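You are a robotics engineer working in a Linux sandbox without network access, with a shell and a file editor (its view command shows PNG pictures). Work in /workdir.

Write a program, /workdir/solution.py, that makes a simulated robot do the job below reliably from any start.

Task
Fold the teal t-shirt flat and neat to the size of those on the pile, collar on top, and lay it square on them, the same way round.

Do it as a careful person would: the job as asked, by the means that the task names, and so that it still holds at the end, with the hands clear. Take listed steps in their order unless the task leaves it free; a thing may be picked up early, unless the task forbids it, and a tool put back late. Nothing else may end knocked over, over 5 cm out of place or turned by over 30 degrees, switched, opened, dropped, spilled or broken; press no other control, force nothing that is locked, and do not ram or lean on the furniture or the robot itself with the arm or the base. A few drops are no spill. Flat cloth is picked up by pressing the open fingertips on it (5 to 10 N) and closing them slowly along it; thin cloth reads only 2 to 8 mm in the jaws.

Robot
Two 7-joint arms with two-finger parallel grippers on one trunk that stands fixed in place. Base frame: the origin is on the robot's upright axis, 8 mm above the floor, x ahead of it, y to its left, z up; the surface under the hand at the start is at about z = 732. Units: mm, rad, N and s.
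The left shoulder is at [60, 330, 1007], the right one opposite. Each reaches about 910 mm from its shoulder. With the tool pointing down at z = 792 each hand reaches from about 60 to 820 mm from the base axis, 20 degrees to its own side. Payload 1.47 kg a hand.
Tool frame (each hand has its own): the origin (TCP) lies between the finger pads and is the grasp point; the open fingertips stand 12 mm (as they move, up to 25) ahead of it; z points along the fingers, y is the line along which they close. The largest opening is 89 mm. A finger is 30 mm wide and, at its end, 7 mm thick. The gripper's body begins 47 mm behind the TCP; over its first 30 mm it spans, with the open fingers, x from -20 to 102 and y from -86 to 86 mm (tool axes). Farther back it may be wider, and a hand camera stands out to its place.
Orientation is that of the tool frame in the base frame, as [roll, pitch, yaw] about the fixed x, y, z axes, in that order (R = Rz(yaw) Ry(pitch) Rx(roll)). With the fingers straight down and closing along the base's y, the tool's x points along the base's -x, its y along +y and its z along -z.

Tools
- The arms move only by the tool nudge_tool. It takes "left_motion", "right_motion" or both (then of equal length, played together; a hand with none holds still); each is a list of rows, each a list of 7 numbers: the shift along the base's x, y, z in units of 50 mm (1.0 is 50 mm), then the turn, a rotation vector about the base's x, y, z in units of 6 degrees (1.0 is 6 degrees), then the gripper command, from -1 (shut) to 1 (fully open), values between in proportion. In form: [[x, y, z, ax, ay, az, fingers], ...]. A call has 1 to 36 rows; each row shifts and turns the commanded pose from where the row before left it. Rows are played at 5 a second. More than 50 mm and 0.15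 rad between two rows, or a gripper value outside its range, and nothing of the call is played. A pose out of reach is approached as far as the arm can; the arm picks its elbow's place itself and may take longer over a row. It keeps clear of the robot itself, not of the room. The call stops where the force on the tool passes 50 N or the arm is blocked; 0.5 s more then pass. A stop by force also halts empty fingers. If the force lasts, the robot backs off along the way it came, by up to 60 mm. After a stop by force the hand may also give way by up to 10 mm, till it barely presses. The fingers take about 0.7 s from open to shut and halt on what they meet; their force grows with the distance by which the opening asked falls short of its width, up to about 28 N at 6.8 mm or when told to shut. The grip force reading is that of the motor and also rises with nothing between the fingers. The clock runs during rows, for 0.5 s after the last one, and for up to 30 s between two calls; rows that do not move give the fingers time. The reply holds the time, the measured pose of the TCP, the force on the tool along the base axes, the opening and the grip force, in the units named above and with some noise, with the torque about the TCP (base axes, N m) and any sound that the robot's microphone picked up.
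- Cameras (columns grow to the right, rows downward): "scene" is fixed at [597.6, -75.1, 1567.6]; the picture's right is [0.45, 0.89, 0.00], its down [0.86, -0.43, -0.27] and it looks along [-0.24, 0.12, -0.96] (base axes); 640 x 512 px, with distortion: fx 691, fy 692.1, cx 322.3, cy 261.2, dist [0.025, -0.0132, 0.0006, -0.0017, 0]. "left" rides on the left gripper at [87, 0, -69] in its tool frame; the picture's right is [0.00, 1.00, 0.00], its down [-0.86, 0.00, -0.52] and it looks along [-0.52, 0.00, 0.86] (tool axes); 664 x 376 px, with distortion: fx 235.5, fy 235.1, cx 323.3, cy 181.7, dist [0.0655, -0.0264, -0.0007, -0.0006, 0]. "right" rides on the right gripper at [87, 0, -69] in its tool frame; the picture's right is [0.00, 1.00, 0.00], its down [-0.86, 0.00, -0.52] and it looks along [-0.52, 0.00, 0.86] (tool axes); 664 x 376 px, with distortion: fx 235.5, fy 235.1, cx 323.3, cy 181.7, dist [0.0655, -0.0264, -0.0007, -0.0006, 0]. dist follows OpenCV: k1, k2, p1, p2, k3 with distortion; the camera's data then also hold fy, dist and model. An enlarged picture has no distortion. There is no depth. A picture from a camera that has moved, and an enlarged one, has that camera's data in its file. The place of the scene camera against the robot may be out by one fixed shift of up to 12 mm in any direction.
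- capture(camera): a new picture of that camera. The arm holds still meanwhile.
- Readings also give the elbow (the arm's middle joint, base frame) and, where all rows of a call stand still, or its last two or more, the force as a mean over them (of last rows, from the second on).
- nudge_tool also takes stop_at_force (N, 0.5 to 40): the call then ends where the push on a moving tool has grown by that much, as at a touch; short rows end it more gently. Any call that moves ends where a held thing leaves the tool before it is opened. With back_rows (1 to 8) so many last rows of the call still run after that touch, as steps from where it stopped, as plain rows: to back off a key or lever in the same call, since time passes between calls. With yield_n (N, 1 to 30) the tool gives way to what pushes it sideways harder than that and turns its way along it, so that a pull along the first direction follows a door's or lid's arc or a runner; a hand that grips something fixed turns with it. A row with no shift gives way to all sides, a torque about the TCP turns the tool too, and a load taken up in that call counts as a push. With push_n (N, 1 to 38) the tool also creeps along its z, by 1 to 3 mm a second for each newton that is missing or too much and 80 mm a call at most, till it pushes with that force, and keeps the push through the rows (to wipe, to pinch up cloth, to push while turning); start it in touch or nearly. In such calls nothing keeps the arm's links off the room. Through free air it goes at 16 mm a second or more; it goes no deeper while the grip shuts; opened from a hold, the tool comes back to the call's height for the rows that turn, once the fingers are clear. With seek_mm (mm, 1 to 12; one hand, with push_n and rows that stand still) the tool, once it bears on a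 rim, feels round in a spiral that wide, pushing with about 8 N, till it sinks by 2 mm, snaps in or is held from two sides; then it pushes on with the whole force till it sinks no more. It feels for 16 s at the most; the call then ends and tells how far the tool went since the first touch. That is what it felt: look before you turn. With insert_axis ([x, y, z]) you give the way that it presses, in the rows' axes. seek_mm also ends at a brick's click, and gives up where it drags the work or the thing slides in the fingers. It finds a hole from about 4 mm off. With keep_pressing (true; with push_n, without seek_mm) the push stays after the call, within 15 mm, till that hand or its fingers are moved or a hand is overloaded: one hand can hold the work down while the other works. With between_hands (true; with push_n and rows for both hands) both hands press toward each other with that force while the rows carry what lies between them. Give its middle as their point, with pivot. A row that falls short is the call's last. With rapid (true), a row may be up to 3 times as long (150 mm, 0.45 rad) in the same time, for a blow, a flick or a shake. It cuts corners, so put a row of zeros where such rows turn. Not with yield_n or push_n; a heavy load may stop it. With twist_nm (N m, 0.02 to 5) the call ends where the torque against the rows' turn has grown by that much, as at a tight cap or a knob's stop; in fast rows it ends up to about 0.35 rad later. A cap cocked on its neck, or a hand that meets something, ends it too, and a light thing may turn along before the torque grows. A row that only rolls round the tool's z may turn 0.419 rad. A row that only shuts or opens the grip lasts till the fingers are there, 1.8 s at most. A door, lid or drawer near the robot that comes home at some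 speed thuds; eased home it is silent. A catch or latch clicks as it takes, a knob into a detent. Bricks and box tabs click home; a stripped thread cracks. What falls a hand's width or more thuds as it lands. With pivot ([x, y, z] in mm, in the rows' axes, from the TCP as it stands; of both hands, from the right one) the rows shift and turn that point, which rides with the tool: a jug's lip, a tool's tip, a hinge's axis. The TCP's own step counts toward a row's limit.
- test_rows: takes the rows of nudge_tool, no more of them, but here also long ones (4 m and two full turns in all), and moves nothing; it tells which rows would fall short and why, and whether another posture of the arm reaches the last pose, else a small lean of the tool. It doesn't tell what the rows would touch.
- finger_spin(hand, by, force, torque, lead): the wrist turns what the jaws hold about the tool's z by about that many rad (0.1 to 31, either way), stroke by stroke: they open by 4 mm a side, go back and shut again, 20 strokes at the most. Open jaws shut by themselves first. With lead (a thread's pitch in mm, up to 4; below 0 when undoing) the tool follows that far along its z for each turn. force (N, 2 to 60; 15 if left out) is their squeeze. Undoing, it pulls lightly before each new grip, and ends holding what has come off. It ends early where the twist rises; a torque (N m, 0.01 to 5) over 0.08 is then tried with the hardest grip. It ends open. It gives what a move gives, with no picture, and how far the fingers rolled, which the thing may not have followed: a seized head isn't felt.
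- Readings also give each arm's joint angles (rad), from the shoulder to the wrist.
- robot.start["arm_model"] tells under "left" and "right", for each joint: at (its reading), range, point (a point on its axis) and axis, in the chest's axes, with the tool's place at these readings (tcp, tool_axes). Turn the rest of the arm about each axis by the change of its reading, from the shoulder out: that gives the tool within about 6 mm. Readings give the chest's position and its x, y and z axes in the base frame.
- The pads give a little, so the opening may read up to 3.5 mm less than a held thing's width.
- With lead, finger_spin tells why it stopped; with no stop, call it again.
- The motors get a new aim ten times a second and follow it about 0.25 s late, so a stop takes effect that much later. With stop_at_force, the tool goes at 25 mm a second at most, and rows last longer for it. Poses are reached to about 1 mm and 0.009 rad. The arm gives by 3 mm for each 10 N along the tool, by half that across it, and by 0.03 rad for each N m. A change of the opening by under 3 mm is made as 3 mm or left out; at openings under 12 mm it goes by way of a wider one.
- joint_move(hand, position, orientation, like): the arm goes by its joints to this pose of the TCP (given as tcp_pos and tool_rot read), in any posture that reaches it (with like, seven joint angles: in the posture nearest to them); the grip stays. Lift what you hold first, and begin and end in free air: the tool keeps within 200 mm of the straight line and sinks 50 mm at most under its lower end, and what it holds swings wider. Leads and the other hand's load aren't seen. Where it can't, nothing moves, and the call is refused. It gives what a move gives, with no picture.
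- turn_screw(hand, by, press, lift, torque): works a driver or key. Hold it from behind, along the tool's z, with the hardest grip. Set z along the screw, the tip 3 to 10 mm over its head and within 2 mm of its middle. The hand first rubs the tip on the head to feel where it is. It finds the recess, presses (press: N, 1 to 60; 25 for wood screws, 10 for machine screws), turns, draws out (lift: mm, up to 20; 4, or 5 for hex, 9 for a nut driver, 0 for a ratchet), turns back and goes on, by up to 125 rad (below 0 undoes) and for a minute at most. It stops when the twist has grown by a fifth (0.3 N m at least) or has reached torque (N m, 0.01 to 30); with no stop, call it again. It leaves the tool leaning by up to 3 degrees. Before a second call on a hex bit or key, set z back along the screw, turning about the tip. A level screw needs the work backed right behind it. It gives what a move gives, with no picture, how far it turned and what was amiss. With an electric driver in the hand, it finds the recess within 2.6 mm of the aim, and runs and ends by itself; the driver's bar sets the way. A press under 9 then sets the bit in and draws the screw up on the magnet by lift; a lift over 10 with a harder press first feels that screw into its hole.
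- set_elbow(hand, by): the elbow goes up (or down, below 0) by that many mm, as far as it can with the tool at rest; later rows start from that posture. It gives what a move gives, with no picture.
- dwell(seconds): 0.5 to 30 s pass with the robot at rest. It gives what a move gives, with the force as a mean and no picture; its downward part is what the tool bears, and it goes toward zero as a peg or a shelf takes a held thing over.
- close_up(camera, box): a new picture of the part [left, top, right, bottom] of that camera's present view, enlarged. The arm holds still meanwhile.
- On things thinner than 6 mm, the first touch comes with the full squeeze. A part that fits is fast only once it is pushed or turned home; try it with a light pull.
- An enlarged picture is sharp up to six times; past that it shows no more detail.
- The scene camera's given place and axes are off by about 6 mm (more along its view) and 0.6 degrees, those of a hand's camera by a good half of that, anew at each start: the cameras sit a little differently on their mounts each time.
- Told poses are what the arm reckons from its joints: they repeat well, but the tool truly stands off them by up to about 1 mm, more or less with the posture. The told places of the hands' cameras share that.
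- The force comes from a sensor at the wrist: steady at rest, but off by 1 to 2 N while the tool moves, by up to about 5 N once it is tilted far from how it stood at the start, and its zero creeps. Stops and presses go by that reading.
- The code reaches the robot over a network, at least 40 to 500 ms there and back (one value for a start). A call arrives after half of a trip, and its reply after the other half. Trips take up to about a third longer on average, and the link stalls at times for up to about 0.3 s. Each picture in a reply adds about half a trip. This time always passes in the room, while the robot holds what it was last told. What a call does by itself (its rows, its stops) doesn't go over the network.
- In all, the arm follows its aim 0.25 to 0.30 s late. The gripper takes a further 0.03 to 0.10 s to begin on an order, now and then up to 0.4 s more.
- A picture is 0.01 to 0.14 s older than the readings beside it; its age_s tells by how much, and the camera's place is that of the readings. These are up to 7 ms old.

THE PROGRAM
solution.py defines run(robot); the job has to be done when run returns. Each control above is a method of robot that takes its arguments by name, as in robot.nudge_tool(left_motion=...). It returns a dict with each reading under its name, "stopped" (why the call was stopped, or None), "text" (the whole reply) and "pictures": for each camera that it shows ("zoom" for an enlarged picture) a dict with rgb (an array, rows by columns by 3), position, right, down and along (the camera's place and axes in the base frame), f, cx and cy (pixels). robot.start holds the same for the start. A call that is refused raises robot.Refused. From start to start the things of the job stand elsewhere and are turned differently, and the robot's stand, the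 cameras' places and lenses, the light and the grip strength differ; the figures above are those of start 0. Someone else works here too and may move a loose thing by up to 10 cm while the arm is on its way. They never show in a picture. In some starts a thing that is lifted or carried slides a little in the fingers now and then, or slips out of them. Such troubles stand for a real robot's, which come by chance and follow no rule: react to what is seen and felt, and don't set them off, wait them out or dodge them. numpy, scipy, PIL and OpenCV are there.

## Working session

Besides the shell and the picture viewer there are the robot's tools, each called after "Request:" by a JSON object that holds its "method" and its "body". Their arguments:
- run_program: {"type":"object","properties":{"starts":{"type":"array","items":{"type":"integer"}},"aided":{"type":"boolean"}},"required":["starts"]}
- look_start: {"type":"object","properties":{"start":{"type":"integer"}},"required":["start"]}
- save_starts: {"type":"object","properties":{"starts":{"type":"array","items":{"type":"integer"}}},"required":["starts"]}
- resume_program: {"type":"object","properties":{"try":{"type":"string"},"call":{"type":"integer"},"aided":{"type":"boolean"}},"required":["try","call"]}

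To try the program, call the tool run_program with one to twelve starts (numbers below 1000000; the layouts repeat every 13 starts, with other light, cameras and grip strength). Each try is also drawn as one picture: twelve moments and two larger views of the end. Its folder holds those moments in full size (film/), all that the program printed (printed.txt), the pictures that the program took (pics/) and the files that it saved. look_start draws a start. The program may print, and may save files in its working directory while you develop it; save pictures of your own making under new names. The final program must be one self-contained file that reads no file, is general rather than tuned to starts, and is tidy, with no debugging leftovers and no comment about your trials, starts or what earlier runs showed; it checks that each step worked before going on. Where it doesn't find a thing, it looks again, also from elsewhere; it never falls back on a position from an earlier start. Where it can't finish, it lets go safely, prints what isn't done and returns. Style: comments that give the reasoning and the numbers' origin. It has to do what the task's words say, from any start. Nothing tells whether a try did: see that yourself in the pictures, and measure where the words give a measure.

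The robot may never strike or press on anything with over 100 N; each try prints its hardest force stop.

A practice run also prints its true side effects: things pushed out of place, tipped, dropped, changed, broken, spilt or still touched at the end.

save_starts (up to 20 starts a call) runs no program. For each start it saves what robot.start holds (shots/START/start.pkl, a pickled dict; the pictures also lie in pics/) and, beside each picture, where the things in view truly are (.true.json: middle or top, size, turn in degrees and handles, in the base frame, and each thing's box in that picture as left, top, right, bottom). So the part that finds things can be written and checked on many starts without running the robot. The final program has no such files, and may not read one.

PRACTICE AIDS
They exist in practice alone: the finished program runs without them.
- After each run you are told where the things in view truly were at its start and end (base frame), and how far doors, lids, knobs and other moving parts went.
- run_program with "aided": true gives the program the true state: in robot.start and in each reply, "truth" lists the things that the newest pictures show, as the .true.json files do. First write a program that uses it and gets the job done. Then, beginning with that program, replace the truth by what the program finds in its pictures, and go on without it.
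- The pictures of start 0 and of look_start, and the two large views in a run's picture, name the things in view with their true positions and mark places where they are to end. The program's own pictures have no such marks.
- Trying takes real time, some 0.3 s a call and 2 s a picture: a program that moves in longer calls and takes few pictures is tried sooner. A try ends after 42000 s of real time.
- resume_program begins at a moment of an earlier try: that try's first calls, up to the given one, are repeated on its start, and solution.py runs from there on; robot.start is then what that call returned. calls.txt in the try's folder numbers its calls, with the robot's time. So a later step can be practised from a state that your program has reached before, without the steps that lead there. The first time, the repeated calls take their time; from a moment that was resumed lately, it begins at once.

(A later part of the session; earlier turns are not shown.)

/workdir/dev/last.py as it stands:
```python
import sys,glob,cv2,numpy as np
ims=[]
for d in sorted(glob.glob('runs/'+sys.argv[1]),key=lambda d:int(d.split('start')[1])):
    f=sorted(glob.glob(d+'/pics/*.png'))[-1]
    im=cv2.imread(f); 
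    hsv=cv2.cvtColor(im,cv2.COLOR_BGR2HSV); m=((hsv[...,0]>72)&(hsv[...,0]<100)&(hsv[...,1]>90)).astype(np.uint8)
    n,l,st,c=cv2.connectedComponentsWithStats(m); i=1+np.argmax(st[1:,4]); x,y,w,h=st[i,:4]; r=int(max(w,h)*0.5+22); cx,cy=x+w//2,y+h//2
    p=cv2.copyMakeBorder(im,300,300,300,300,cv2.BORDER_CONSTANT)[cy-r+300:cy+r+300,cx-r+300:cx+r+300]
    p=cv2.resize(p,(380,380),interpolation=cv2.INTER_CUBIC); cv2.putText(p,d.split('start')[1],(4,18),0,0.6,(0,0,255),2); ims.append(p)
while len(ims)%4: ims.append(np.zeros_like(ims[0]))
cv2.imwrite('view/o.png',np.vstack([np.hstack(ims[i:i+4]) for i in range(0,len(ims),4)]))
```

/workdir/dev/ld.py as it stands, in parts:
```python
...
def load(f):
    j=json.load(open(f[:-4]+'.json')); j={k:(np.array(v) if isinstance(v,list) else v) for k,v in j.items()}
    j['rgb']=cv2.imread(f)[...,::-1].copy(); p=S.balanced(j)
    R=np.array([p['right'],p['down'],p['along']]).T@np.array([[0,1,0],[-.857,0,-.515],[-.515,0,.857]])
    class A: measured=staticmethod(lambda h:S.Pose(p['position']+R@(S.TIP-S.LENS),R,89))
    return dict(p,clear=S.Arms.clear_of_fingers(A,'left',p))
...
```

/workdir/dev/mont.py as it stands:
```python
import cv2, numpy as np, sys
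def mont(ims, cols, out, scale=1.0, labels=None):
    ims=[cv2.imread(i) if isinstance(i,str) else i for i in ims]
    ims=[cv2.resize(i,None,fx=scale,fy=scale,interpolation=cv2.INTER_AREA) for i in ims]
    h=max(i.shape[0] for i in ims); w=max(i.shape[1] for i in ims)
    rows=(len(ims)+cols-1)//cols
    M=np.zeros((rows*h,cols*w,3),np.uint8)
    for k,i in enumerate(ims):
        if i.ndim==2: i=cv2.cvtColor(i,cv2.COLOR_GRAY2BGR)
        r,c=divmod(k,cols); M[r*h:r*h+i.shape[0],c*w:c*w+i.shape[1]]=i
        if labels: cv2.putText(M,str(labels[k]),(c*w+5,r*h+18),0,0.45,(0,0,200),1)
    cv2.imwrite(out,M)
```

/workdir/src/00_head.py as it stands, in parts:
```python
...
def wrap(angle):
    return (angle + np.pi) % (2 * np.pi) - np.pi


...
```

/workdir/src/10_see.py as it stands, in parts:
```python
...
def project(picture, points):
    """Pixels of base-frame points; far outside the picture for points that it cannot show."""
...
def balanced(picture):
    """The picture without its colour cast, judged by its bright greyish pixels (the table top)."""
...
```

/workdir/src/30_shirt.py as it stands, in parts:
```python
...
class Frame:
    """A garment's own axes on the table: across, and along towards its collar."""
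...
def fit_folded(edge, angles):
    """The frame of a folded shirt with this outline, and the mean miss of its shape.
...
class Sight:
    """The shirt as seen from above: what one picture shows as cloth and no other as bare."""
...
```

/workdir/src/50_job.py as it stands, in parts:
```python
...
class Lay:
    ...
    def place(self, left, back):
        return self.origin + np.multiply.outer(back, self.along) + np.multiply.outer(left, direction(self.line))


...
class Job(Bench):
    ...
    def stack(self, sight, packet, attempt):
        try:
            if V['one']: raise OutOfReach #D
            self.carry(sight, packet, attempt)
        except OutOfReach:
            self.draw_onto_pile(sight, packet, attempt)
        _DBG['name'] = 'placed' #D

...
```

```bash
cd /workdir; cat src/20_arms.py; ls dev; ls runs/048_start236/pics | grep png | wc -l; head -30 runs/048_start236/calls.txt
```

```text
# ----------------------------------------------------------------------- arms

WIDE = 89.0                             # the jaws' largest opening
TIP = np.array([0.0, 0.0, 24.5])        # the shut fingertips, in tool axes
FINGER_HALF = 15.0                      # half a finger's width
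LENS = np.array([87.0, 0.0, -69.0])     # the hand camera, in tool axes
# Balls that enclose the fingers, the gripper, the wrist and the camera: x, y, z from the tips, and radius.
HAND_SHAPE = np.array([(0, 12, -15, 20), (0, -12, -15, 20), (0, 25, -48, 26), (0, -25, -48, 26),
                       (0, 40, -88, 34), (0, -40, -88, 34), (0, 22, -130, 44), (0, -22, -130, 44),
                       (0, 0, -180, 46), (0, 0, -230, 50), (0, 0, -280, 56),
                       (94, 0, -110, 34), (58, 0, -155, 22)], float)
HAND_GAP = 8.0                          # the least room left between the two hands
WRIST_TURN = 2.3                        # of the wrist's 3.05 rad either way; the arm's posture uses up the rest
REACH = 870.0                           # on the table, from under the shoulder, with the tool leant out
STRAIGHT = np.eye(3)                    # no turn
CARRY, BRISK = 45.0, 90.0               # mm a row: with cloth in the jaws (plain rows), and with empty hands (rapid)
MOST_ROWS = 36                          # in one call
EMPTY = 0.7                             # empty jaws shut to less than this, jaws with any cloth in them do not


def shortening(opening):
    """How far the fingertips draw back as they open: they swing on 55 mm links, straight at 18 mm."""
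    return 54.4 - np.sqrt(55.0 ** 2 - (opening / 2 - 9) ** 2)


class Pose:
    """Where a hand's fingertips are, how the tool is turned and how far the jaws are open."""

    def __init__(self, point, rot, opening):
        self.point, self.rot, self.opening = np.asarray(point, float), rot, opening

    @property
    def tcp(self):
        return self.point - self.rot @ TIP

    def moved(self, shift=0.0, opening=None):
        return Pose(self.point + shift, self.rot, self.opening if opening is None else opening)

    def lowest(self):
        """Height of the lowest corner of the fingertips and of the gripper's body."""
        tips = [(x, y * (self.opening / 2 + 7), -shortening(self.opening))
                for x in (-FINGER_HALF, FINGER_HALF) for y in (-1, 1)]
        body = [(x, y, -47 - TIP[2]) for x in (-20, 102) for y in (-86, 86)]
        return self.point[2] + np.min(np.array(tips + body) @ self.rot[2])

    def resting(self, z):
        """The pose, raised or lowered till its lowest corner is at z."""
        return self.moved((z - self.lowest()) * UP)

    def gap(self, other):
        """Clear distance between two hands; the robot's own check leaves out grippers and cameras."""
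        mine, theirs = (pose.point + HAND_SHAPE[:, :3] @ pose.rot.T for pose in (self, other))
        return np.min(norm(mine[:, None] - theirs) - HAND_SHAPE[:, 3:] - HAND_SHAPE[:, 3])

    def towards(self, other, share):
        return Pose(self.point + (other.point - self.point) * share,
                    turn(turn_between(self.rot, other.rot), share) @ self.rot,
                    self.opening + (other.opening - self.opening) * share)


class Arms:
    """Moves the hands along paths. A path is a list of legs: ({hand: Pose}, mm a row)."""

    def __init__(self, robot):
        self.robot = robot
        self.state = robot.start
        self.aim = {hand: self.measured(hand) for hand in HANDS}
        for hand in HANDS: #D
            if self.aim[hand].opening < 15 and self.state[hand + '_finger_force'] > 5: self.aim[hand].opening = 0 #D
        note(robot.start); _DBG['calls'] = 0 #D
        self.floor = 870.0  # the least height for a wrist's middle; set when the table has been felt
        self.shoulder = {}
        for hand in HANDS:
            model = robot.start["arm_model"][hand]
            joints = np.array(model["point"])
            self.shoulder[hand] = joints[0] + self.state["chest position"]
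        # Both arms are built alike. 20 mm are kept back from the stretched arm's span.
        self.span = norm(joints[3] - joints[0]) + norm(joints[4] - joints[3]) - 20
        hand_axis, from_wrist = np.array(model["tool_axes"][2]), np.array(model["tcp"]) - joints[4]
        self.hand_length = from_wrist @ hand_axis + TIP[2]
        self.hand_offset = norm(np.cross(from_wrist, hand_axis))

    def measured(self, hand):
        rot = Rotation.from_euler("xyz", self.state[hand + "_tool_rot"]).as_matrix()
        return Pose(self.state[hand + "_tcp_pos"] + rot @ TIP, rot, self.state[hand + "_gripper_width"])

    def holds(self, hand):
        return self.aim[hand].opening == 0 and self.state[hand + "_gripper_width"] > EMPTY

    def easy_posture(self, hand, pose):
        """Joint angles near those that reach a pose with the elbow up, which leaves every joint most room."""
        sign = self.robot.start["arm_model"][hand]["axis"][0][2]
        return [float(sign * bearing(pose.point - self.shoulder[hand])), 0, 0, 1.8, 0, 1.2, 0]

    def cramped(self, hand):
        """Whether the elbow has swung so far aside that one more errand could take a joint to its end."""
        off = np.subtract(self.state[hand + "_joint angles"], self.easy_posture(hand, self.aim[hand]))
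        return np.abs(off[[0, 2]]).max() > 1.0

    # What the arms can reach

    def distance(self, hand, places):
        return norm(places - self.shoulder[hand][:2])

    def nearer(self, place):
        return min(HANDS, key=lambda hand: self.distance(hand, place))

    def outward(self, hand, point):
        return unit(point[:2] - self.shoulder[hand][:2])

    def stretch(self, hand, pose):
        """Distance from shoulder to wrist, which sits off the tool's axis on the shoulder's side."""
        rel = pose.point - self.hand_length * pose.rot[:, 2] - self.shoulder[hand]
        along = rel @ pose.rot[:, 2]
        return np.hypot(along, norm(rel - along * pose.rot[:, 2]) - self.hand_offset)

    def wrist_height(self, pose):
        return pose.point[2] - self.hand_length * pose.rot[2, 2] - self.hand_offset * norm(pose.rot[:2, 2])

    def reaches(self, hand, pose):
        return self.stretch(hand, pose) <= self.span

    def lean_needed(self, hand, places, z):
        """The outward lean, in degrees, that lets the fingertips reach these places; NEVER if none does."""
        leans = np.radians(np.arange(0, 91, 5))
        rise = z - self.shoulder[hand][2] + self.hand_length * np.cos(leans) - self.hand_offset * np.sin(leans)
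        reach = self.hand_length * np.sin(leans) + self.hand_offset * np.cos(leans)
        reach = np.where(np.abs(rise) < self.span, reach + np.sqrt(np.abs(self.span ** 2 - rise ** 2)), 0)
        last = np.argmax(reach) + 1
        distance = self.distance(hand, places)
        lean = np.interp(distance, reach[:last], np.degrees(leans[:last]), right=NEVER)
        return np.where(distance < 250, NEVER, lean)  # nearer than this the hand meets its own arm's foot

    def eased(self, hand, pose):
        """The pose, with the tool leant outward as far as it must be to get there."""
        step = swing(self.outward(hand, pose.point), np.radians(3))
        while not self.reaches(hand, pose):
            leant = Pose(pose.point, step @ pose.rot, pose.opening)
            if self.wrist_height(leant) < self.floor or self.stretch(hand, leant) > self.stretch(hand, pose):
                break
            pose = leant
        return pose

    def viewpoint(self, hand, eye, target):
        """The pose that sees target from eye, or from as near to eye as the arm gets."""
        eye = np.array(eye, float)
        for _ in range(40):
            outward = self.outward(hand, eye)
            sight = unit(target - eye)
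            # With 24 degrees of lean the spot under the camera lies in the picture's finger-free part.
            rot = swing(unit(sight[:2]), np.arccos(-sight[2])) @ tool(bearing(outward), np.radians(24))
            pose = Pose(eye + rot @ (TIP - LENS), rot, WIDE)
            if self.reaches(hand, pose):
                break
            eye -= np.append(15 * outward, 3)
        return pose

    # Moving

    @staticmethod
    def row(a, b):
        return [*((b.tcp - a.tcp) / 50).tolist(), *(np.degrees(turn_between(a.rot, b.rot)) / 6).tolist(),
                float(np.clip(2 * b.opening / WIDE - 1, -1, 1))]

    def rows(self, path, whole=False):
        """The path as rows for each hand (with whole, one row a leg), each row's leg, and the last poses."""
        now = {hand: self.aim[hand] for poses, _ in path for hand in poses}
        rows, legs = {hand: [] for hand in now}, []
        for leg, (poses, pace) in enumerate(path):
            count = 1
            for hand, pose in poses.items():
                angle = norm(turn_between(now[hand].rot, pose.rot))
                way = norm(pose.point - now[hand].point) + TIP[2] * angle
                jaws = abs(pose.opening - now[hand].opening)
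                # A plain row may turn 0.15 rad, a rapid one more; the jaws make about 30 mm in a row.
                count = max(count, way / pace, angle / (0.24 if pace > CARRY else 0.14), jaws / 30)
            count = 1 if whole else int(np.ceil(count - 1e-6))
            for hand, start in now.items():
                steps = [start.towards(poses.get(hand, start), k / count) for k in range(count + 1)]
                rows[hand] += [self.row(a, b) for a, b in zip(steps, steps[1:])]
            legs += [leg] * count
            now.update(poses)
        return rows, legs, now

    def hands_clear(self, path):
        now = dict(self.aim)
        for poses, _ in path:
            for share in (0.33, 0.66, 1):
                left, right = (now[hand].towards(poses.get(hand, now[hand]), share) for hand in HANDS)
                if left.gap(right) < HAND_GAP:
                    return False
            now.update(poses)
        return True

    def can(self, path):
        """Whether the robot finds the whole path in reach and clear of itself."""
        rows = self.rows(path[:MOST_ROWS], whole=True)[0]
        try:
            text = self.robot.test_rows(**{hand + "_motion": rows[hand] for hand in rows})["text"]
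        except self.robot.Refused as refusal:
            text = str(refusal)
        note({}); 'every row' in text or log('test', text) #D
        return "every row is in reach" in text

    def go(self, path, **options):
        """Plays a path; returns why it was stopped, or None. A hand that falls short goes on with its next leg."""
        rows, legs, ends = self.rows(path)
        if max(pace for _, pace in path) > CARRY:
            options["rapid"] = True
        for first in range(0, len(legs), MOST_ROWS):
            self.state = self.robot.nudge_tool(
                **{hand + "_motion": rows[hand][first:first + MOST_ROWS] for hand in rows}, **options)
            note(self.state) #D
            stopped = self.state["stopped"]
            cut = re.search(r"(?:stopped in|(left|right) hand out of reach.*?) rows? (\d+)", self.state["text"])
            if cut or stopped:
                break
        last = min(first + int(cut[2]) if cut else first + MOST_ROWS, len(legs)) - 1
        for hand, end in ends.items():
            # Rows count from the commanded pose. Where a call was cut off, or the hand is farther from its
            # aim than the arm gives under a press, that is where the hand stands.
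            there = self.measured(hand)
            short = norm(there.point - end.point) > 8 or norm(turn_between(there.rot, end.rot)) > 0.06
            log(' ', hand[0], len(rows[hand]), there.point, 'w', there.opening, 'F', np.array(self.state[hand + '_contact_force']), 'q', np.array(self.state[hand + '_joint angles']).round(1), *(('SHORT', there.point - end.point, norm(turn_between(there.rot, end.rot))) if short else ())) #D
            jaws = (rows[hand][last][6] + 1) * WIDE / 2
            self.aim[hand] = there.moved(opening=jaws) if short or cut or stopped else end
        extra = [l for l in self.state['text'].split('\n') if not l.startswith(('left_', 'right_', 'chest', 'time', 'left joints', 'right joints', 'truth'))] #D
        extra = [l for l in extra if not l.startswith(('stops so', 'hardest'))]; extra and log('   !', ' / '.join(extra)[:400]) #D
        if cut and not stopped:
            # Going on from the measured pose adds to a press each time, so it ends at three times a pinch's force.
            if max(norm(self.state[hand + "_contact_force"]) for hand in ends) > 20:
                return f"the {cut[1]} hand fell short"
            (poses, pace), *rest = path[legs[last]:]
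            if len(poses) == 2:
                rest.insert(0, ({OTHER[cut[1]]: poses[OTHER[cut[1]]]}, pace))
            return self.go(rest, **options) if rest else None
        return stopped

    def swing_to(self, hand, pose):
        """Goes to a pose by the joints, into the easy posture."""
        self.state = self.robot.joint_move(
            hand=hand, position=pose.tcp.tolist(), like=self.easy_posture(hand, pose),
            orientation=Rotation.from_matrix(pose.rot).as_euler("xyz").tolist())
        note(self.state); log('  jm', hand, np.array(self.state[hand + '_joint angles']).round(1)) #D
        self.aim[hand] = self.measured(hand).moved(opening=self.aim[hand].opening)

    # Seeing

    def picture(self, hand):
        note({}) #D
        return self.prepared(hand, self.robot.capture(camera=hand)["pictures"][hand])

    def prepared(self, hand, picture):
        """A hand camera's picture without its colour cast; "clear" marks what the fingers do not hide."""
        pose = self.measured(hand)
        clear = np.ones(picture["rgb"].shape[:2], np.uint8)
        for side in (-1, 1):
            # A finger and its links, a few mm too large: (half width, thickness, distance from the tip).
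            shape = [(x * half, side * (pose.opening / 2 + y), z - shortening(pose.opening))
                     for half, thick, z in ((19, 12, 3), (20, 20, -35), (22, 40, -60))
                     for x in (-1, 1) for y in (-5, thick)]
            pixels = project(dict(picture, dist=np.zeros(5)), pose.point + np.array(shape) @ pose.rot.T)
            cv2.fillConvexPoly(clear, cv2.convexHull(np.rint(pixels).astype(np.int32)), 0)
        return dict(balanced(picture), clear=clear > 0)


L.sh
S.sh
b2.sh
b3.sh
base.py
bdry.sh
build.sh
bx.sh
cuts.py
ed.py
feas.py
final.sh
geo.py
hw.py
last.py
last.sh
lay.py
ld.py
lib.py
lint.py
m.sh
mock.py
mont.py
ms.sh
pinch.py
pk.py
rel.py
resume.py
sf.py
sheet.py
t_col.py
t_col2.py
t_col3.py
t_f.py
t_m.py
t_neck.py
t_pm.py
t_rec.py
t_table.py
t_x.py
tp.py
tz.py
variants.py
where.py
z.py
100
1 3.5 s joint_move
2 7.0 s joint_move
3 7.1 s capture
4 7.2 s capture
5 9.7 s nudge_tool
6 12.6 s nudge_tool
7 13.9 s nudge_tool
8 15.6 s nudge_tool
9 15.7 s capture
10 17.7 s nudge_tool
11 21.9 s nudge_tool
12 23.3 s nudge_tool
13 25.5 s nudge_tool
14 25.6 s capture
15 25.7 s capture
16 26.4 s test_rows
17 29.2 s nudge_tool
18 31.3 s nudge_tool
19 43.6 s nudge_tool
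20 47.4 s nudge_tool
21 50.2 s nudge_tool
22 57.3 s nudge_tool
23 57.3 s capture
24 57.5 s capture
25 58.1 s test_rows
26 60.9 s nudge_tool
27 62.9 s nudge_tool
28 64.8 s nudge_tool
29 68.4 s nudge_tool
30 70.7 s nudge_tool
```

```bash
cd /workdir; cat > dev/meas.py <<'P'
# usage: meas.py RUN  "start:x,y,z,turn ..."  : measure the end picture against the true pile pose
import sys,glob,json,cv2,numpy as np
sys.path.insert(0,'old'); import final_v13 as S
ims=[]
for item in sys.argv[1:]:
    name,v=item.split(':'); x,y,z,t=map(float,v.split(','))
    d='runs/%s_start%s'%tuple(name.split('_'))
    f=sorted(glob.glob(d+'/pics/*.png'),key=lambda f:int(f.split('/')[-1].split('_')[0]))[-1]
    p=json.load(open(f[:-3]+'json')); p['rgb']=cv2.imread(f)[...,::-1].copy(); p=S.balanced(p); p['clear']=np.ones(p['rgb'].shape[:2],bool)
    pile=S.Frame((x,y),np.radians(t+90)); s=S.Sight([p],pile.origin,z+10.5+8)
    own=pile.own(s.edge); fr,miss=S.fit_folded(s.edge,[pile.angle])
    beyond=np.array([own.max(0),-own.min(0)])-(94.5,114.5)
    size=np.ptp(fr.own(s.edge),axis=0)
    print(name,'size',size.round(),'(pile 189x229) beyond edges',beyond.round().ravel(),'turn',np.degrees(S.wrap(fr.angle-pile.angle)).round(1),'miss',round(miss,1))
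    g=np.stack(np.meshgrid(np.arange(-190,190)*0.8,-np.arange(-190,190)*0.8),-1)
    px=S.project(p,np.dstack([pile.place(g),np.full(g.shape[:2],z+18)]))
    im=cv2.remap(p['rgb'],px,None,cv2.INTER_CUBIC)[...,::-1].copy()
    for m,c in((0,(0,140,255)),(15,(0,0,255))):
        cv2.rectangle(im,(int(190-(94.5+m)/.8),int(190-(114.5+m)/.8)),(int(190+(94.5+m)/.8),int(190+(114.5+m)/.8)),c,1)
    cv2.putText(im,name,(4,18),0,0.6,(0,0,255),2); ims.append(im)
while len(ims)%4: ims.append(np.zeros_like(ims[0]))
cv2.imwrite('view/o.png',np.vstack([np.hstack(ims[i:i+4]) for i in range(0,len(ims),4)]))
P
python3 dev/meas.py 048_236:504,-429,781,-99 048_237:446,-394,770,-98 048_238:639,-298,768,-101 048_239:534,-350,777,-83 048_240:471,-217,779,-106 048_241:613,-346,772,-68 048_242:712,-269,772,-72 048_243:641,-381,776,-70 048_244:553,-314,771,-97 048_245:533,-142,779,-79 048_246:557,-342,768,-83 048_247:407,-289,772,-102; python3 dev/meas.py 047_234:407,-289,776,-102 >/tmp/a; cat /tmp/a; python3 dev/meas.py 048_236:504,-429,781,-99 048_237:446,-394,770,-98 048_238:639,-298,768,-101 048_239:534,-350,777,-83 048_240:471,-217,779,-106 048_241:613,-346,772,-68 048_242:712,-269,772,-72 048_243:641,-381,776,-70 048_244:553,-314,771,-97 048_245:533,-142,779,-79 048_246:557,-342,768,-83 048_247:407,-289,772,-102 >/dev/null; ls runs/048_start236/pics | grep png | tr '\n' ' '
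```

```text
048_236 size [184. 225.] (pile 189x229) beyond edges [ 2. -3. -7. -0.] turn -0.3 miss 3.3
048_237 size [196. 227.] (pile 189x229) beyond edges [ 0. -2.  6.  1.] turn 0.5 miss 3.0
048_238 size [192. 232.] (pile 189x229) beyond edges [-1.  1.  4.  2.] turn 1.1 miss 2.2
048_239 size [184. 239.] (pile 189x229) beyond edges [ 5. -5. -7. 15.] turn 1.8 miss 4.2
048_240 size [195. 236.] (pile 189x229) beyond edges [ 7. -3. -0.  9.] turn 1.1 miss 2.3
048_241 size [208. 236.] (pile 189x229) beyond edges [12.  3.  4.  5.] turn 1.7 miss 3.1
048_242 size [199. 232.] (pile 189x229) beyond edges [8. 2. 2. 2.] turn -0.4 miss 2.6
048_243 size [192. 243.] (pile 189x229) beyond edges [0. 7. 8. 9.] turn 3.2 miss 3.0
048_244 size [195. 234.] (pile 189x229) beyond edges [-1. -0. 11.  7.] turn 1.8 miss 1.8
048_245 size [184. 232.] (pile 189x229) beyond edges [-7. -2.  6.  4.] turn 1.6 miss 2.6
048_246 size [189. 245.] (pile 189x229) beyond edges [ 9. 12. -7.  5.] turn 1.3 miss 3.0
048_247 size [193. 231.] (pile 189x229) beyond edges [ 4.  2.  3. -2.] turn 3.5 miss 2.2
047_234 size [190. 236.] (pile 189x229) beyond edges [-3.  6.  5.  3.] turn 2.2 miss 3.3
000_left.png 000_right.png 000_scene.png 004_left.png 005_right.png 011_right.png 018_left.png 019_right.png 031_left.png 032_right.png 044_left.png 045_right.png 054_left.png 055_right.png 064_left.png 065_right.png 072_left.png 073_right.png 081_left.png 082_right.png 090_right.png 094_left.png 095_right.png 100_right.png 105_right.png 112_right.png 119_right.png 126_right.png 136_left.png 137_right.png 147_left.png 148_right.png 159_left.png 160_right.png 169_left.png 170_right.png 178_left.png 179_right.png 186_left.png 187_right.png 196_left.png 197_right.png 213_left.png 214_right.png 222_left.png 223_right.png 232_left.png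 233_right.png 242_left.png 243_right.png 252_left.png 253_right.png 259_left.png 260_right.png 273_left.png 274_right.png 281_left.png 282_right.png 291_left.png 292_right.png 298_left.png 299_right.png 308_left.png 309_right.png 330_left.png 331_right.png 336_left.png 337_right.png 347_left.png 348_right.png 357_left.png 358_right.png 367_left.png 368_right.png 374_left.png 375_right.png 381_left.png 382_right.png 387_left.png 388_right.png 398_left.png 399_right.png 409_left.png 410_right.png 419_left.png 420_right.png 427_left.png 428_right.png 437_left.png 438_right.png 452_left.png 453_right.png 461_left.png 462_right.png 468_right.png 471_left.png 472_right.png 476_right.png 481_right.png 486_right.png 
```

View /workdir/view/o.png

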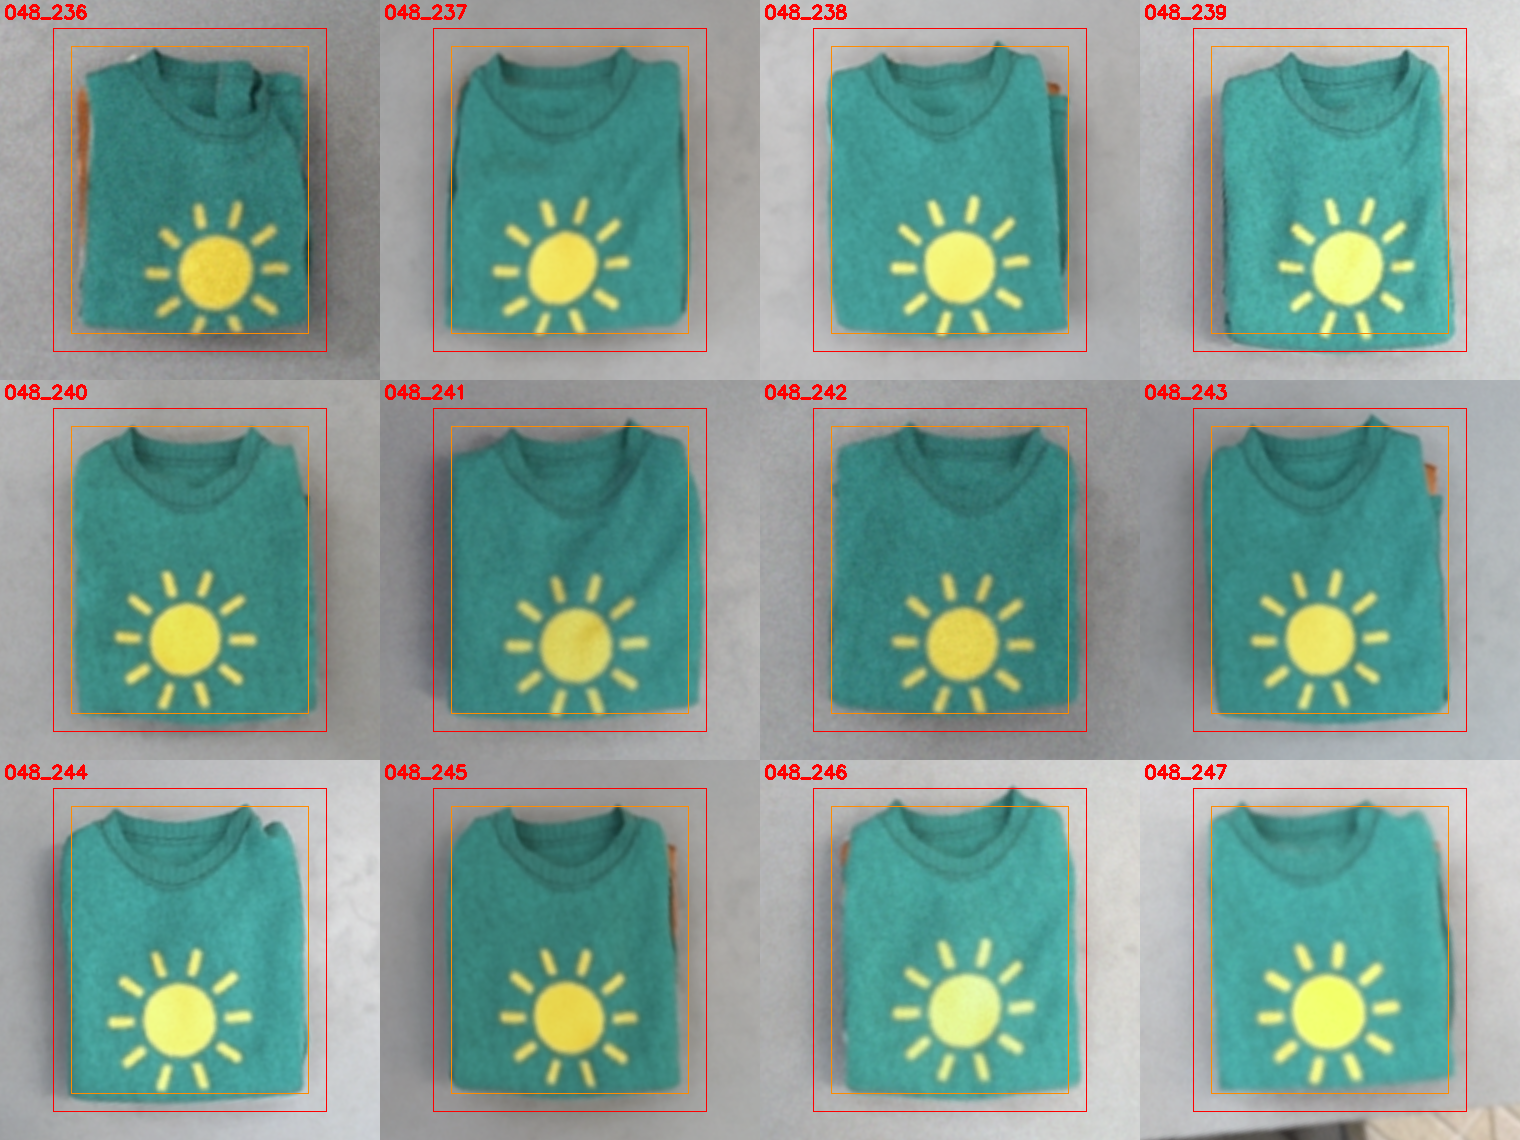

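```bash
cd /workdir; cat > dev/hist.py <<'P'
import sys,glob,cv2,numpy as np
d=glob.glob('runs/'+sys.argv[1])[0]; lo,hi=int(sys.argv[2]),int(sys.argv[3]); n=int(sys.argv[4]) if len(sys.argv)>4 else 6; S=1560//n
ims=[]
for f in sorted(glob.glob(d+'/pics/*right.png')):
    k=int(f.split('/')[-1][:3])
    if not lo<=k<=hi: continue
    im=cv2.imread(f); hsv=cv2.cvtColor(cv2.GaussianBlur(im,(5,5),0),cv2.COLOR_BGR2HSV); m=((hsv[...,0]>72)&(hsv[...,0]<100)&(hsv[...,1]>90)).astype(np.uint8)
    c,l,st,_=cv2.connectedComponentsWithStats(m)
    if c<2: continue
    i=1+np.argmax(st[1:,4]); x,y,w,h=st[i,:4]; r=min(int(max(w,h)*0.5+35),290); cx,cy=x+w//2,y+h//2
    p=cv2.copyMakeBorder(im,300,300,300,300,cv2.BORDER_CONSTANT)[cy-r+300:cy+r+300,cx-r+300:cx+r+300]
    p=cv2.resize(p,(S,S),interpolation=cv2.INTER_CUBIC); cv2.putText(p,str(k),(4,18),0,0.6,(0,0,255),2); ims.append(p)
while len(ims)%n: ims.append(np.zeros_like(ims[0]))
cv2.imwrite('view/o.png',np.vstack([np.hstack(ims[i:i+n]) for i in range(0,len(ims),n)]))
P
python3 dev/hist.py '048_start236' 1 500 8
```

```text
(no output)
```

View /workdir/view/o.png

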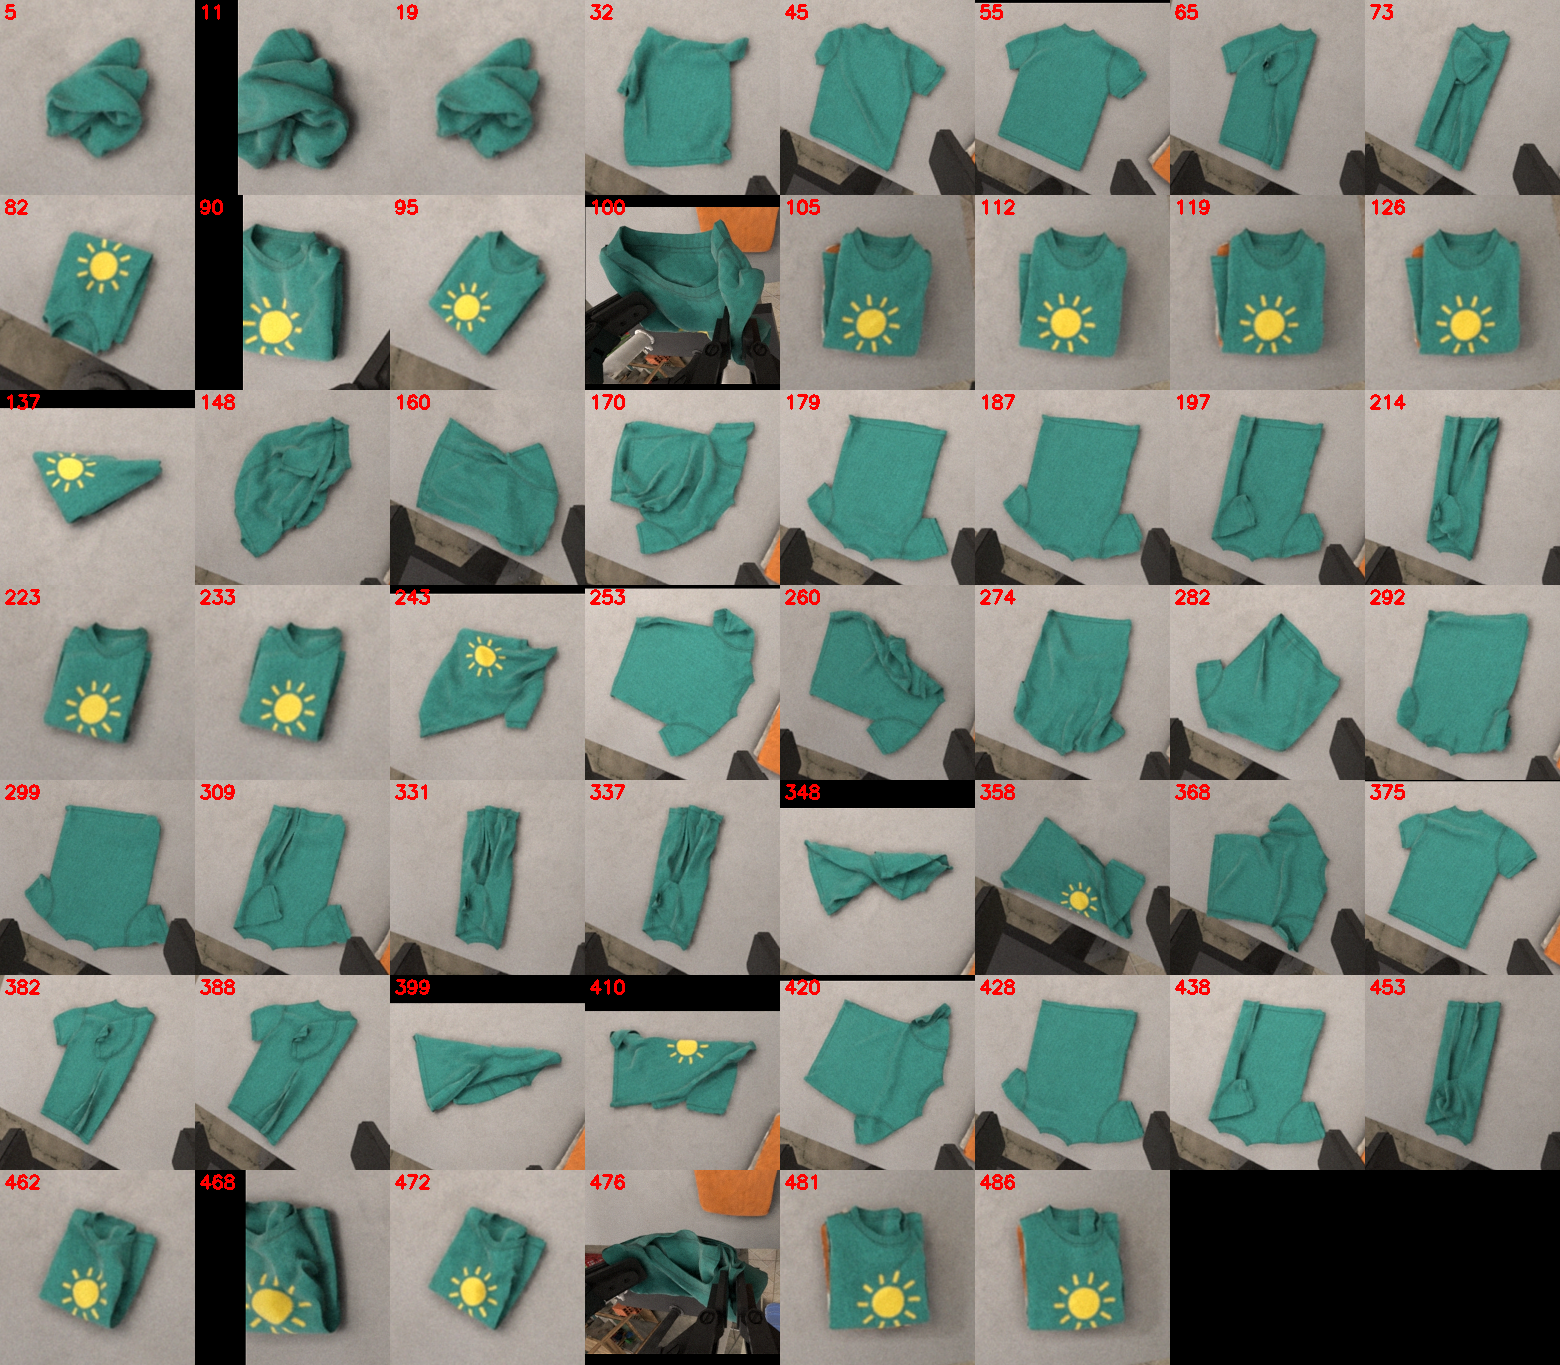

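```bash
cd /workdir
cat dev/z.py; python3 dev/hist.py '048_start237' 1 500 8; cp view/o.png view/a.png; python3 dev/z.py '046_*' 'side|half|spun|placed|patted' 0.4 8; python3 -c "
import cv2; print(cv2.imread('view/o.png').shape)"
```

```text
import sys,glob,re,os; sys.path.insert(0,'/workdir/dev')
from mont import *
# z.py 'run dir glob' regex scale cols
fs=[f for d in sorted(glob.glob('/workdir/runs/'+sys.argv[1]),key=lambda d:(d.split('/')[-1][:3],int(re.findall(r'start(\d+)',d)[0]))) for f in sorted(glob.glob(d+'/z*.jpg')) if re.search(sys.argv[2],os.path.basename(f))]
mont(fs,int(sys.argv[4]),'/workdir/view/o.png',float(sys.argv[3]),[f.split('/')[-2].replace('start','')+' '+os.path.basename(f)[1:-4] for f in fs])
(1057, 2128, 3)
```

View /workdir/view/a.png

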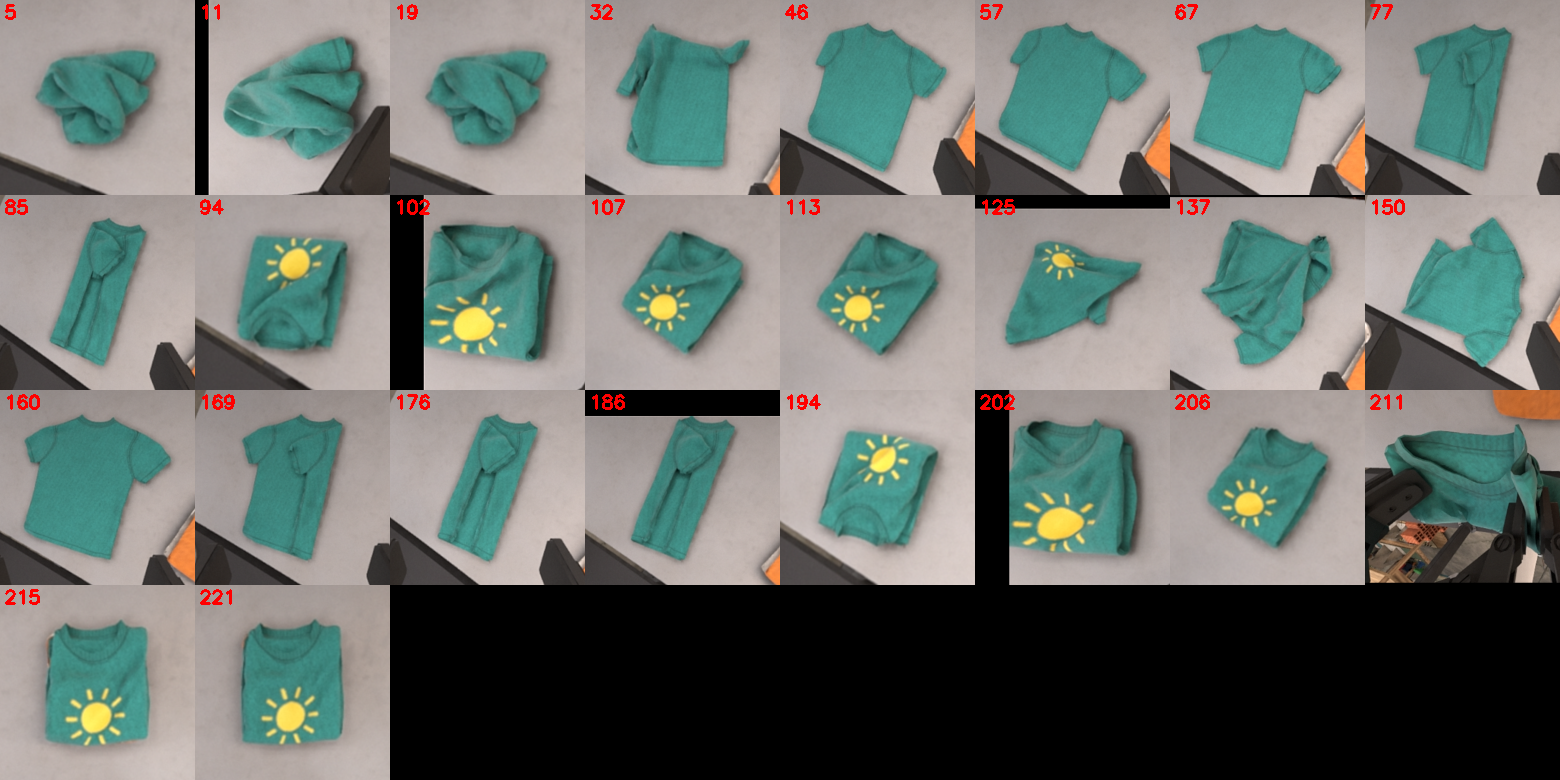

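View /workdir/view/o.png

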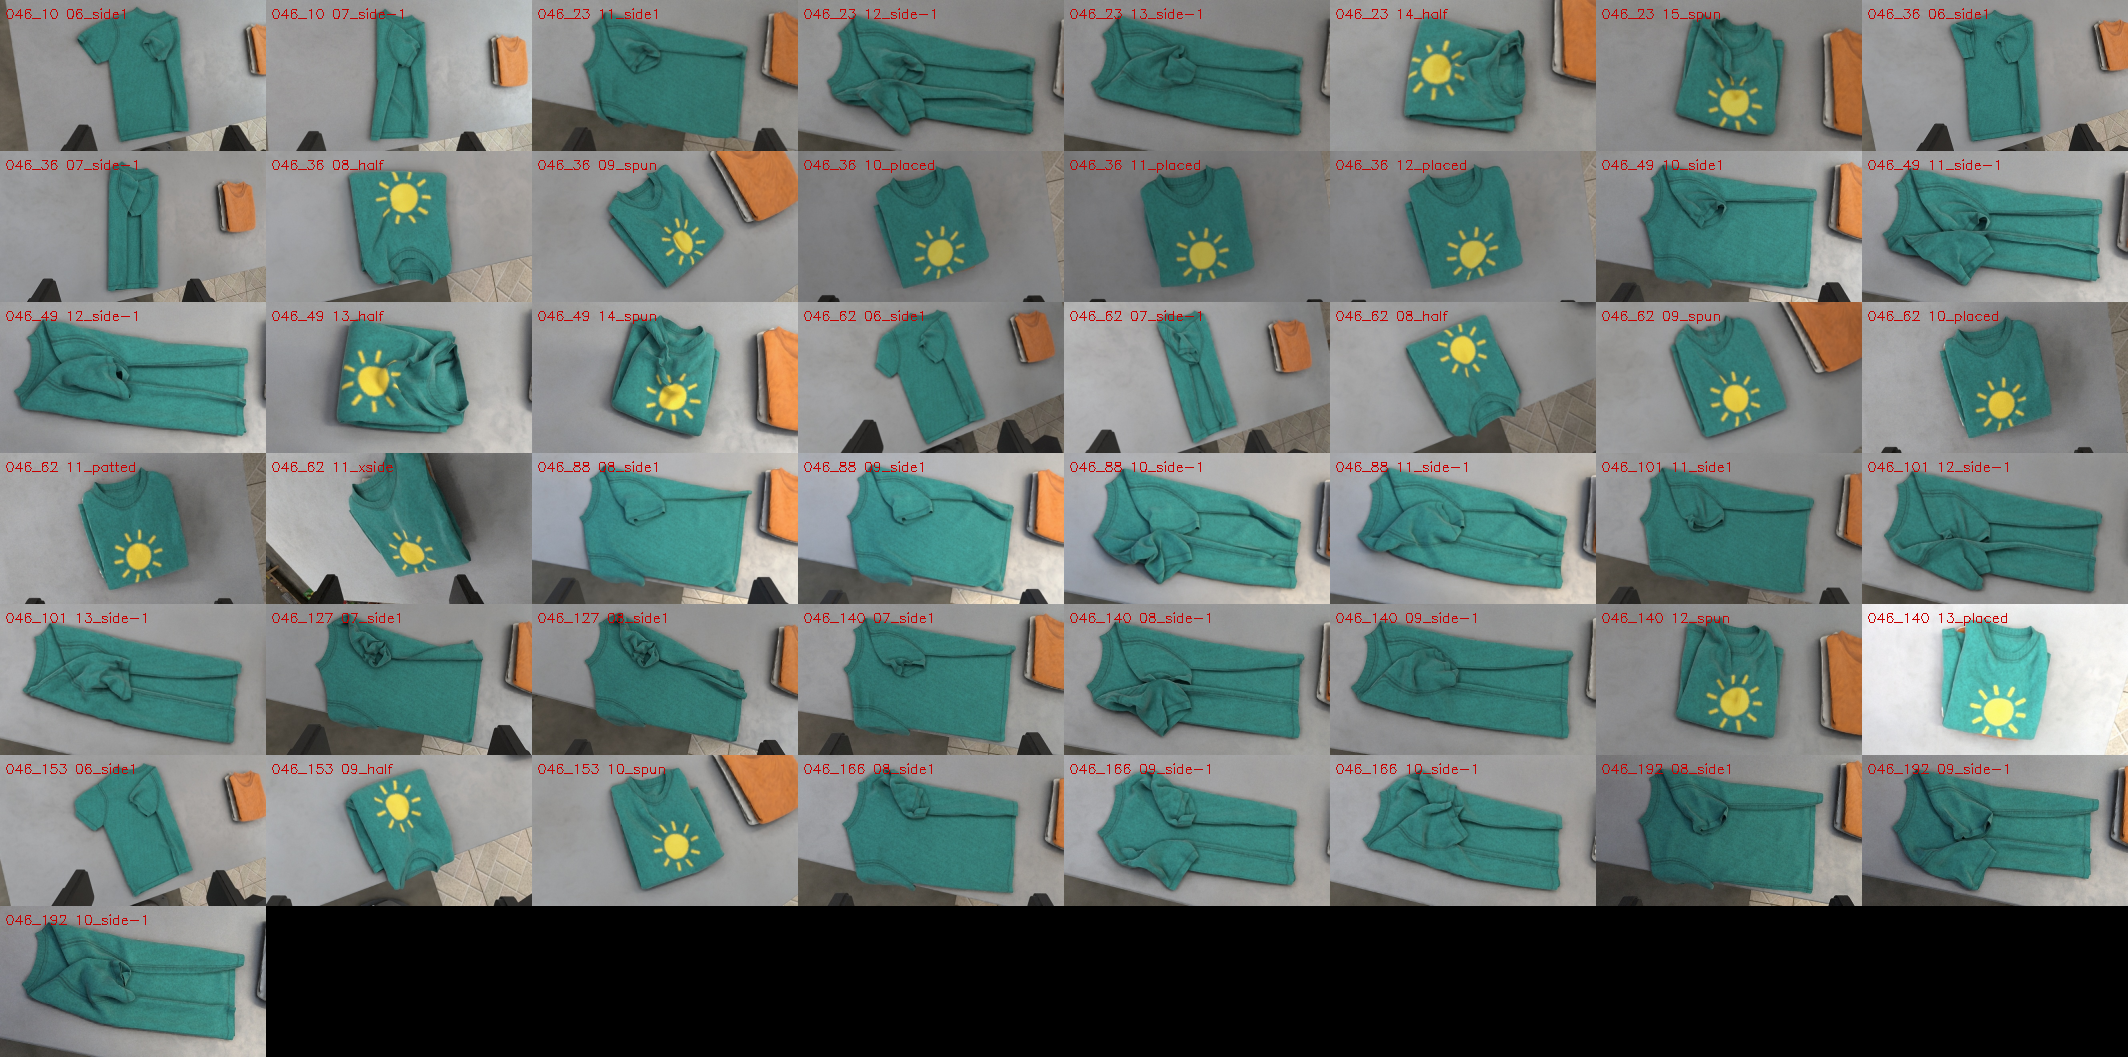

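```bash
cd /workdir; for s in 10 166 101 192 127 88; do echo "== $s"; grep -E '\] (side |widths|size|half|restart|setback|no way|grips)' runs/046_start$s/log.txt | tail -n 16 | cut -c1-150 | sed 's/^\[[^]]*\]//' ; done
```

```text
== 10
 side [162, 45]
 grips 1.27 [('right', -9, 0, 26), ('left', -9, 0, 28)]
 widths 2.18 430.48 [[91, 92, 90, 88, 91], [153, 158, 160, 236, 170]]
 side [-242, 312]
 side [-156, 45]
 no way [24, 48] 534 0
 side [-242, 312]
 grips 1.02 [('left', -9, 6, 35)]
 widths 3.98 432.27 [[92, 94, 91, 90, 90], [116, 105, 90, 89, 87]]
 setback a side is not folded as it should be
 widths 2.62 433.72 [[88, 91, 89, 89, 90], [120, 110, 92, 90, 87]]
 side [-90, 295]
 side [-90, 295]
 side [-90, 270]
 side [-117, 53]
 restart the hands cannot fold the side in as it lies
== 166
 grips 2.41 [('left', 14, 18, 34), ('right', 45, 0, 28)]
 widths 5.61 432.37 [[92, 94, 91, 90, 101], [92, 93, 93, 122, 98]]
 setback a side is not folded as it should be
 widths 3.85 432.57 [[89, 90, 87, 85, 96], [94, 97, 97, 126, 104]]
 side [-123, 295]
 side [-97, 53]
 side [-123, 295]
 grips 0.66 [('right', 45, 0, 21)]
 widths 5.47 430.89 [[95, 93, 91, 96, 91], [91, 97, 100, 90, 82]]
 setback a side is not folded as it should be
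 widths 4.43 430.41 [[88, 88, 88, 95, 92], [98, 102, 103, 91, 81]]
 side [-91, 295]
 side [-91, 295]
 side [-96, 270]
 side [-101, 61]
 restart the hands cannot fold the side in as it lies
== 101
 grips 1.75 [('right', 11, 41, 28)]
 widths 4.32 421.5 [[101, 91, 87, 85, 83], [159, 157, 156, 151, 141]]
 side [-150, 295]
 side [-158, 45]
 grips 2.4 [('left', 11, 17, 34), ('right', 42, 0, 28)]
 widths 3.63 427.25 [[89, 88, 85, 88, 88], [86, 86, 83, 108, 90]]
 setback a side is not folded as it should be
 widths 2.95 426.55 [[91, 89, 86, 88, 87], [85, 85, 83, 109, 91]]
 side [-108, 295]
 side [-86, 53]
 side [-108, 295]
 grips 0.67 [('right', 44, 0, 21)]
 widths 4.7 424.17 [[90, 87, 83, 85, 85], [86, 87, 85, 74, 64]]
 setback a side is not folded as it should be
 widths 3.16 424.12 [[93, 89, 86, 88, 87], [82, 84, 82, 72, 61]]
 restart a side is not folded as it should be
== 192
 grips 1.4 [('right', 27, 35, 28)]
 widths 3.18 437.34 [[104, 100, 90, 85, 84], [156, 156, 157, 157, 154]]
 side [-143, 295]
 side [-157, 45]
 grips 2.27 [('left', 12, 18, 25), ('right', 43, 0, 28)]
 widths 5.57 440.77 [[99, 97, 88, 88, 89], [92, 91, 91, 133, 103]]
 setback a side is not folded as it should be
 widths 3.34 442.0 [[93, 92, 85, 85, 87], [98, 96, 95, 135, 106]]
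 side [-136, 295]
 side [-97, 53]
 side [-136, 295]
 grips 0.53 [('right', 45, 0, 21)]
 widths 4.13 436.58 [[100, 99, 88, 87, 87], [90, 91, 93, 89, 70]]
 setback a side is not folded as it should be
 widths 3.26 438.94 [[92, 91, 84, 85, 87], [98, 97, 97, 92, 71]]
 restart a side is not folded as it should be
== 127
 side [155, 45]
 no way [11, 24] 0 0
 side [214, 304]
 grips 1.39 [('right', 24, 36, 28)]
 widths 3.98 421.89 [[109, 99, 84, 84, 90], [156, 155, 158, 159, 142]]
 setback a side is not folded as it should be
 widths 3.22 423.93 [[107, 99, 82, 80, 85], [156, 156, 160, 163, 141]]
 side [86, 345]
 side [86, 345]
 side [79, 270]
 side [121, 53]
 grips 0.34 [('right', 39, 0, 28)]
 widths 8.59 421.67 [[35, 39, 67, 81, 87], [153, 154, 160, 162, 141]]
 setback the shirt no longer lies flat
 widths 6.02 422.83 [[34, 38, 64, 76, 82], [153, 155, 162, 166, 146]]
 restart the shirt no longer lies flat
== 88
 side [-154, 45]
 grips 2.43 [('left', 22, 24, 50), ('right', 37, 0, 28)]
 widths 4.17 424.48 [[84, 88, 98, 94, 91], [79, 89, 93, 122, 95]]
 setback a side is not folded as it should be
 widths 3.01 426.89 [[86, 88, 97, 91, 86], [76, 88, 94, 124, 99]]
 side [-124, 295]
 side [-82, 53]
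 side [-124, 295]
 grips 0.6 [('right', 38, 0, 22)]
 widths 3.39 424.46 [[87, 89, 98, 92, 88], [80, 90, 94, 90, 83]]
 half 188.24 40 [array([ 68., 409.]), array([-65., 418.])]
 no way [14, 24] 0 0
 no way [14, 24] 0 0
 no way [14, 24] 0 0
 no way [14, 24] 0 0
 restart the hands cannot fold the shirt in half where it lies
```

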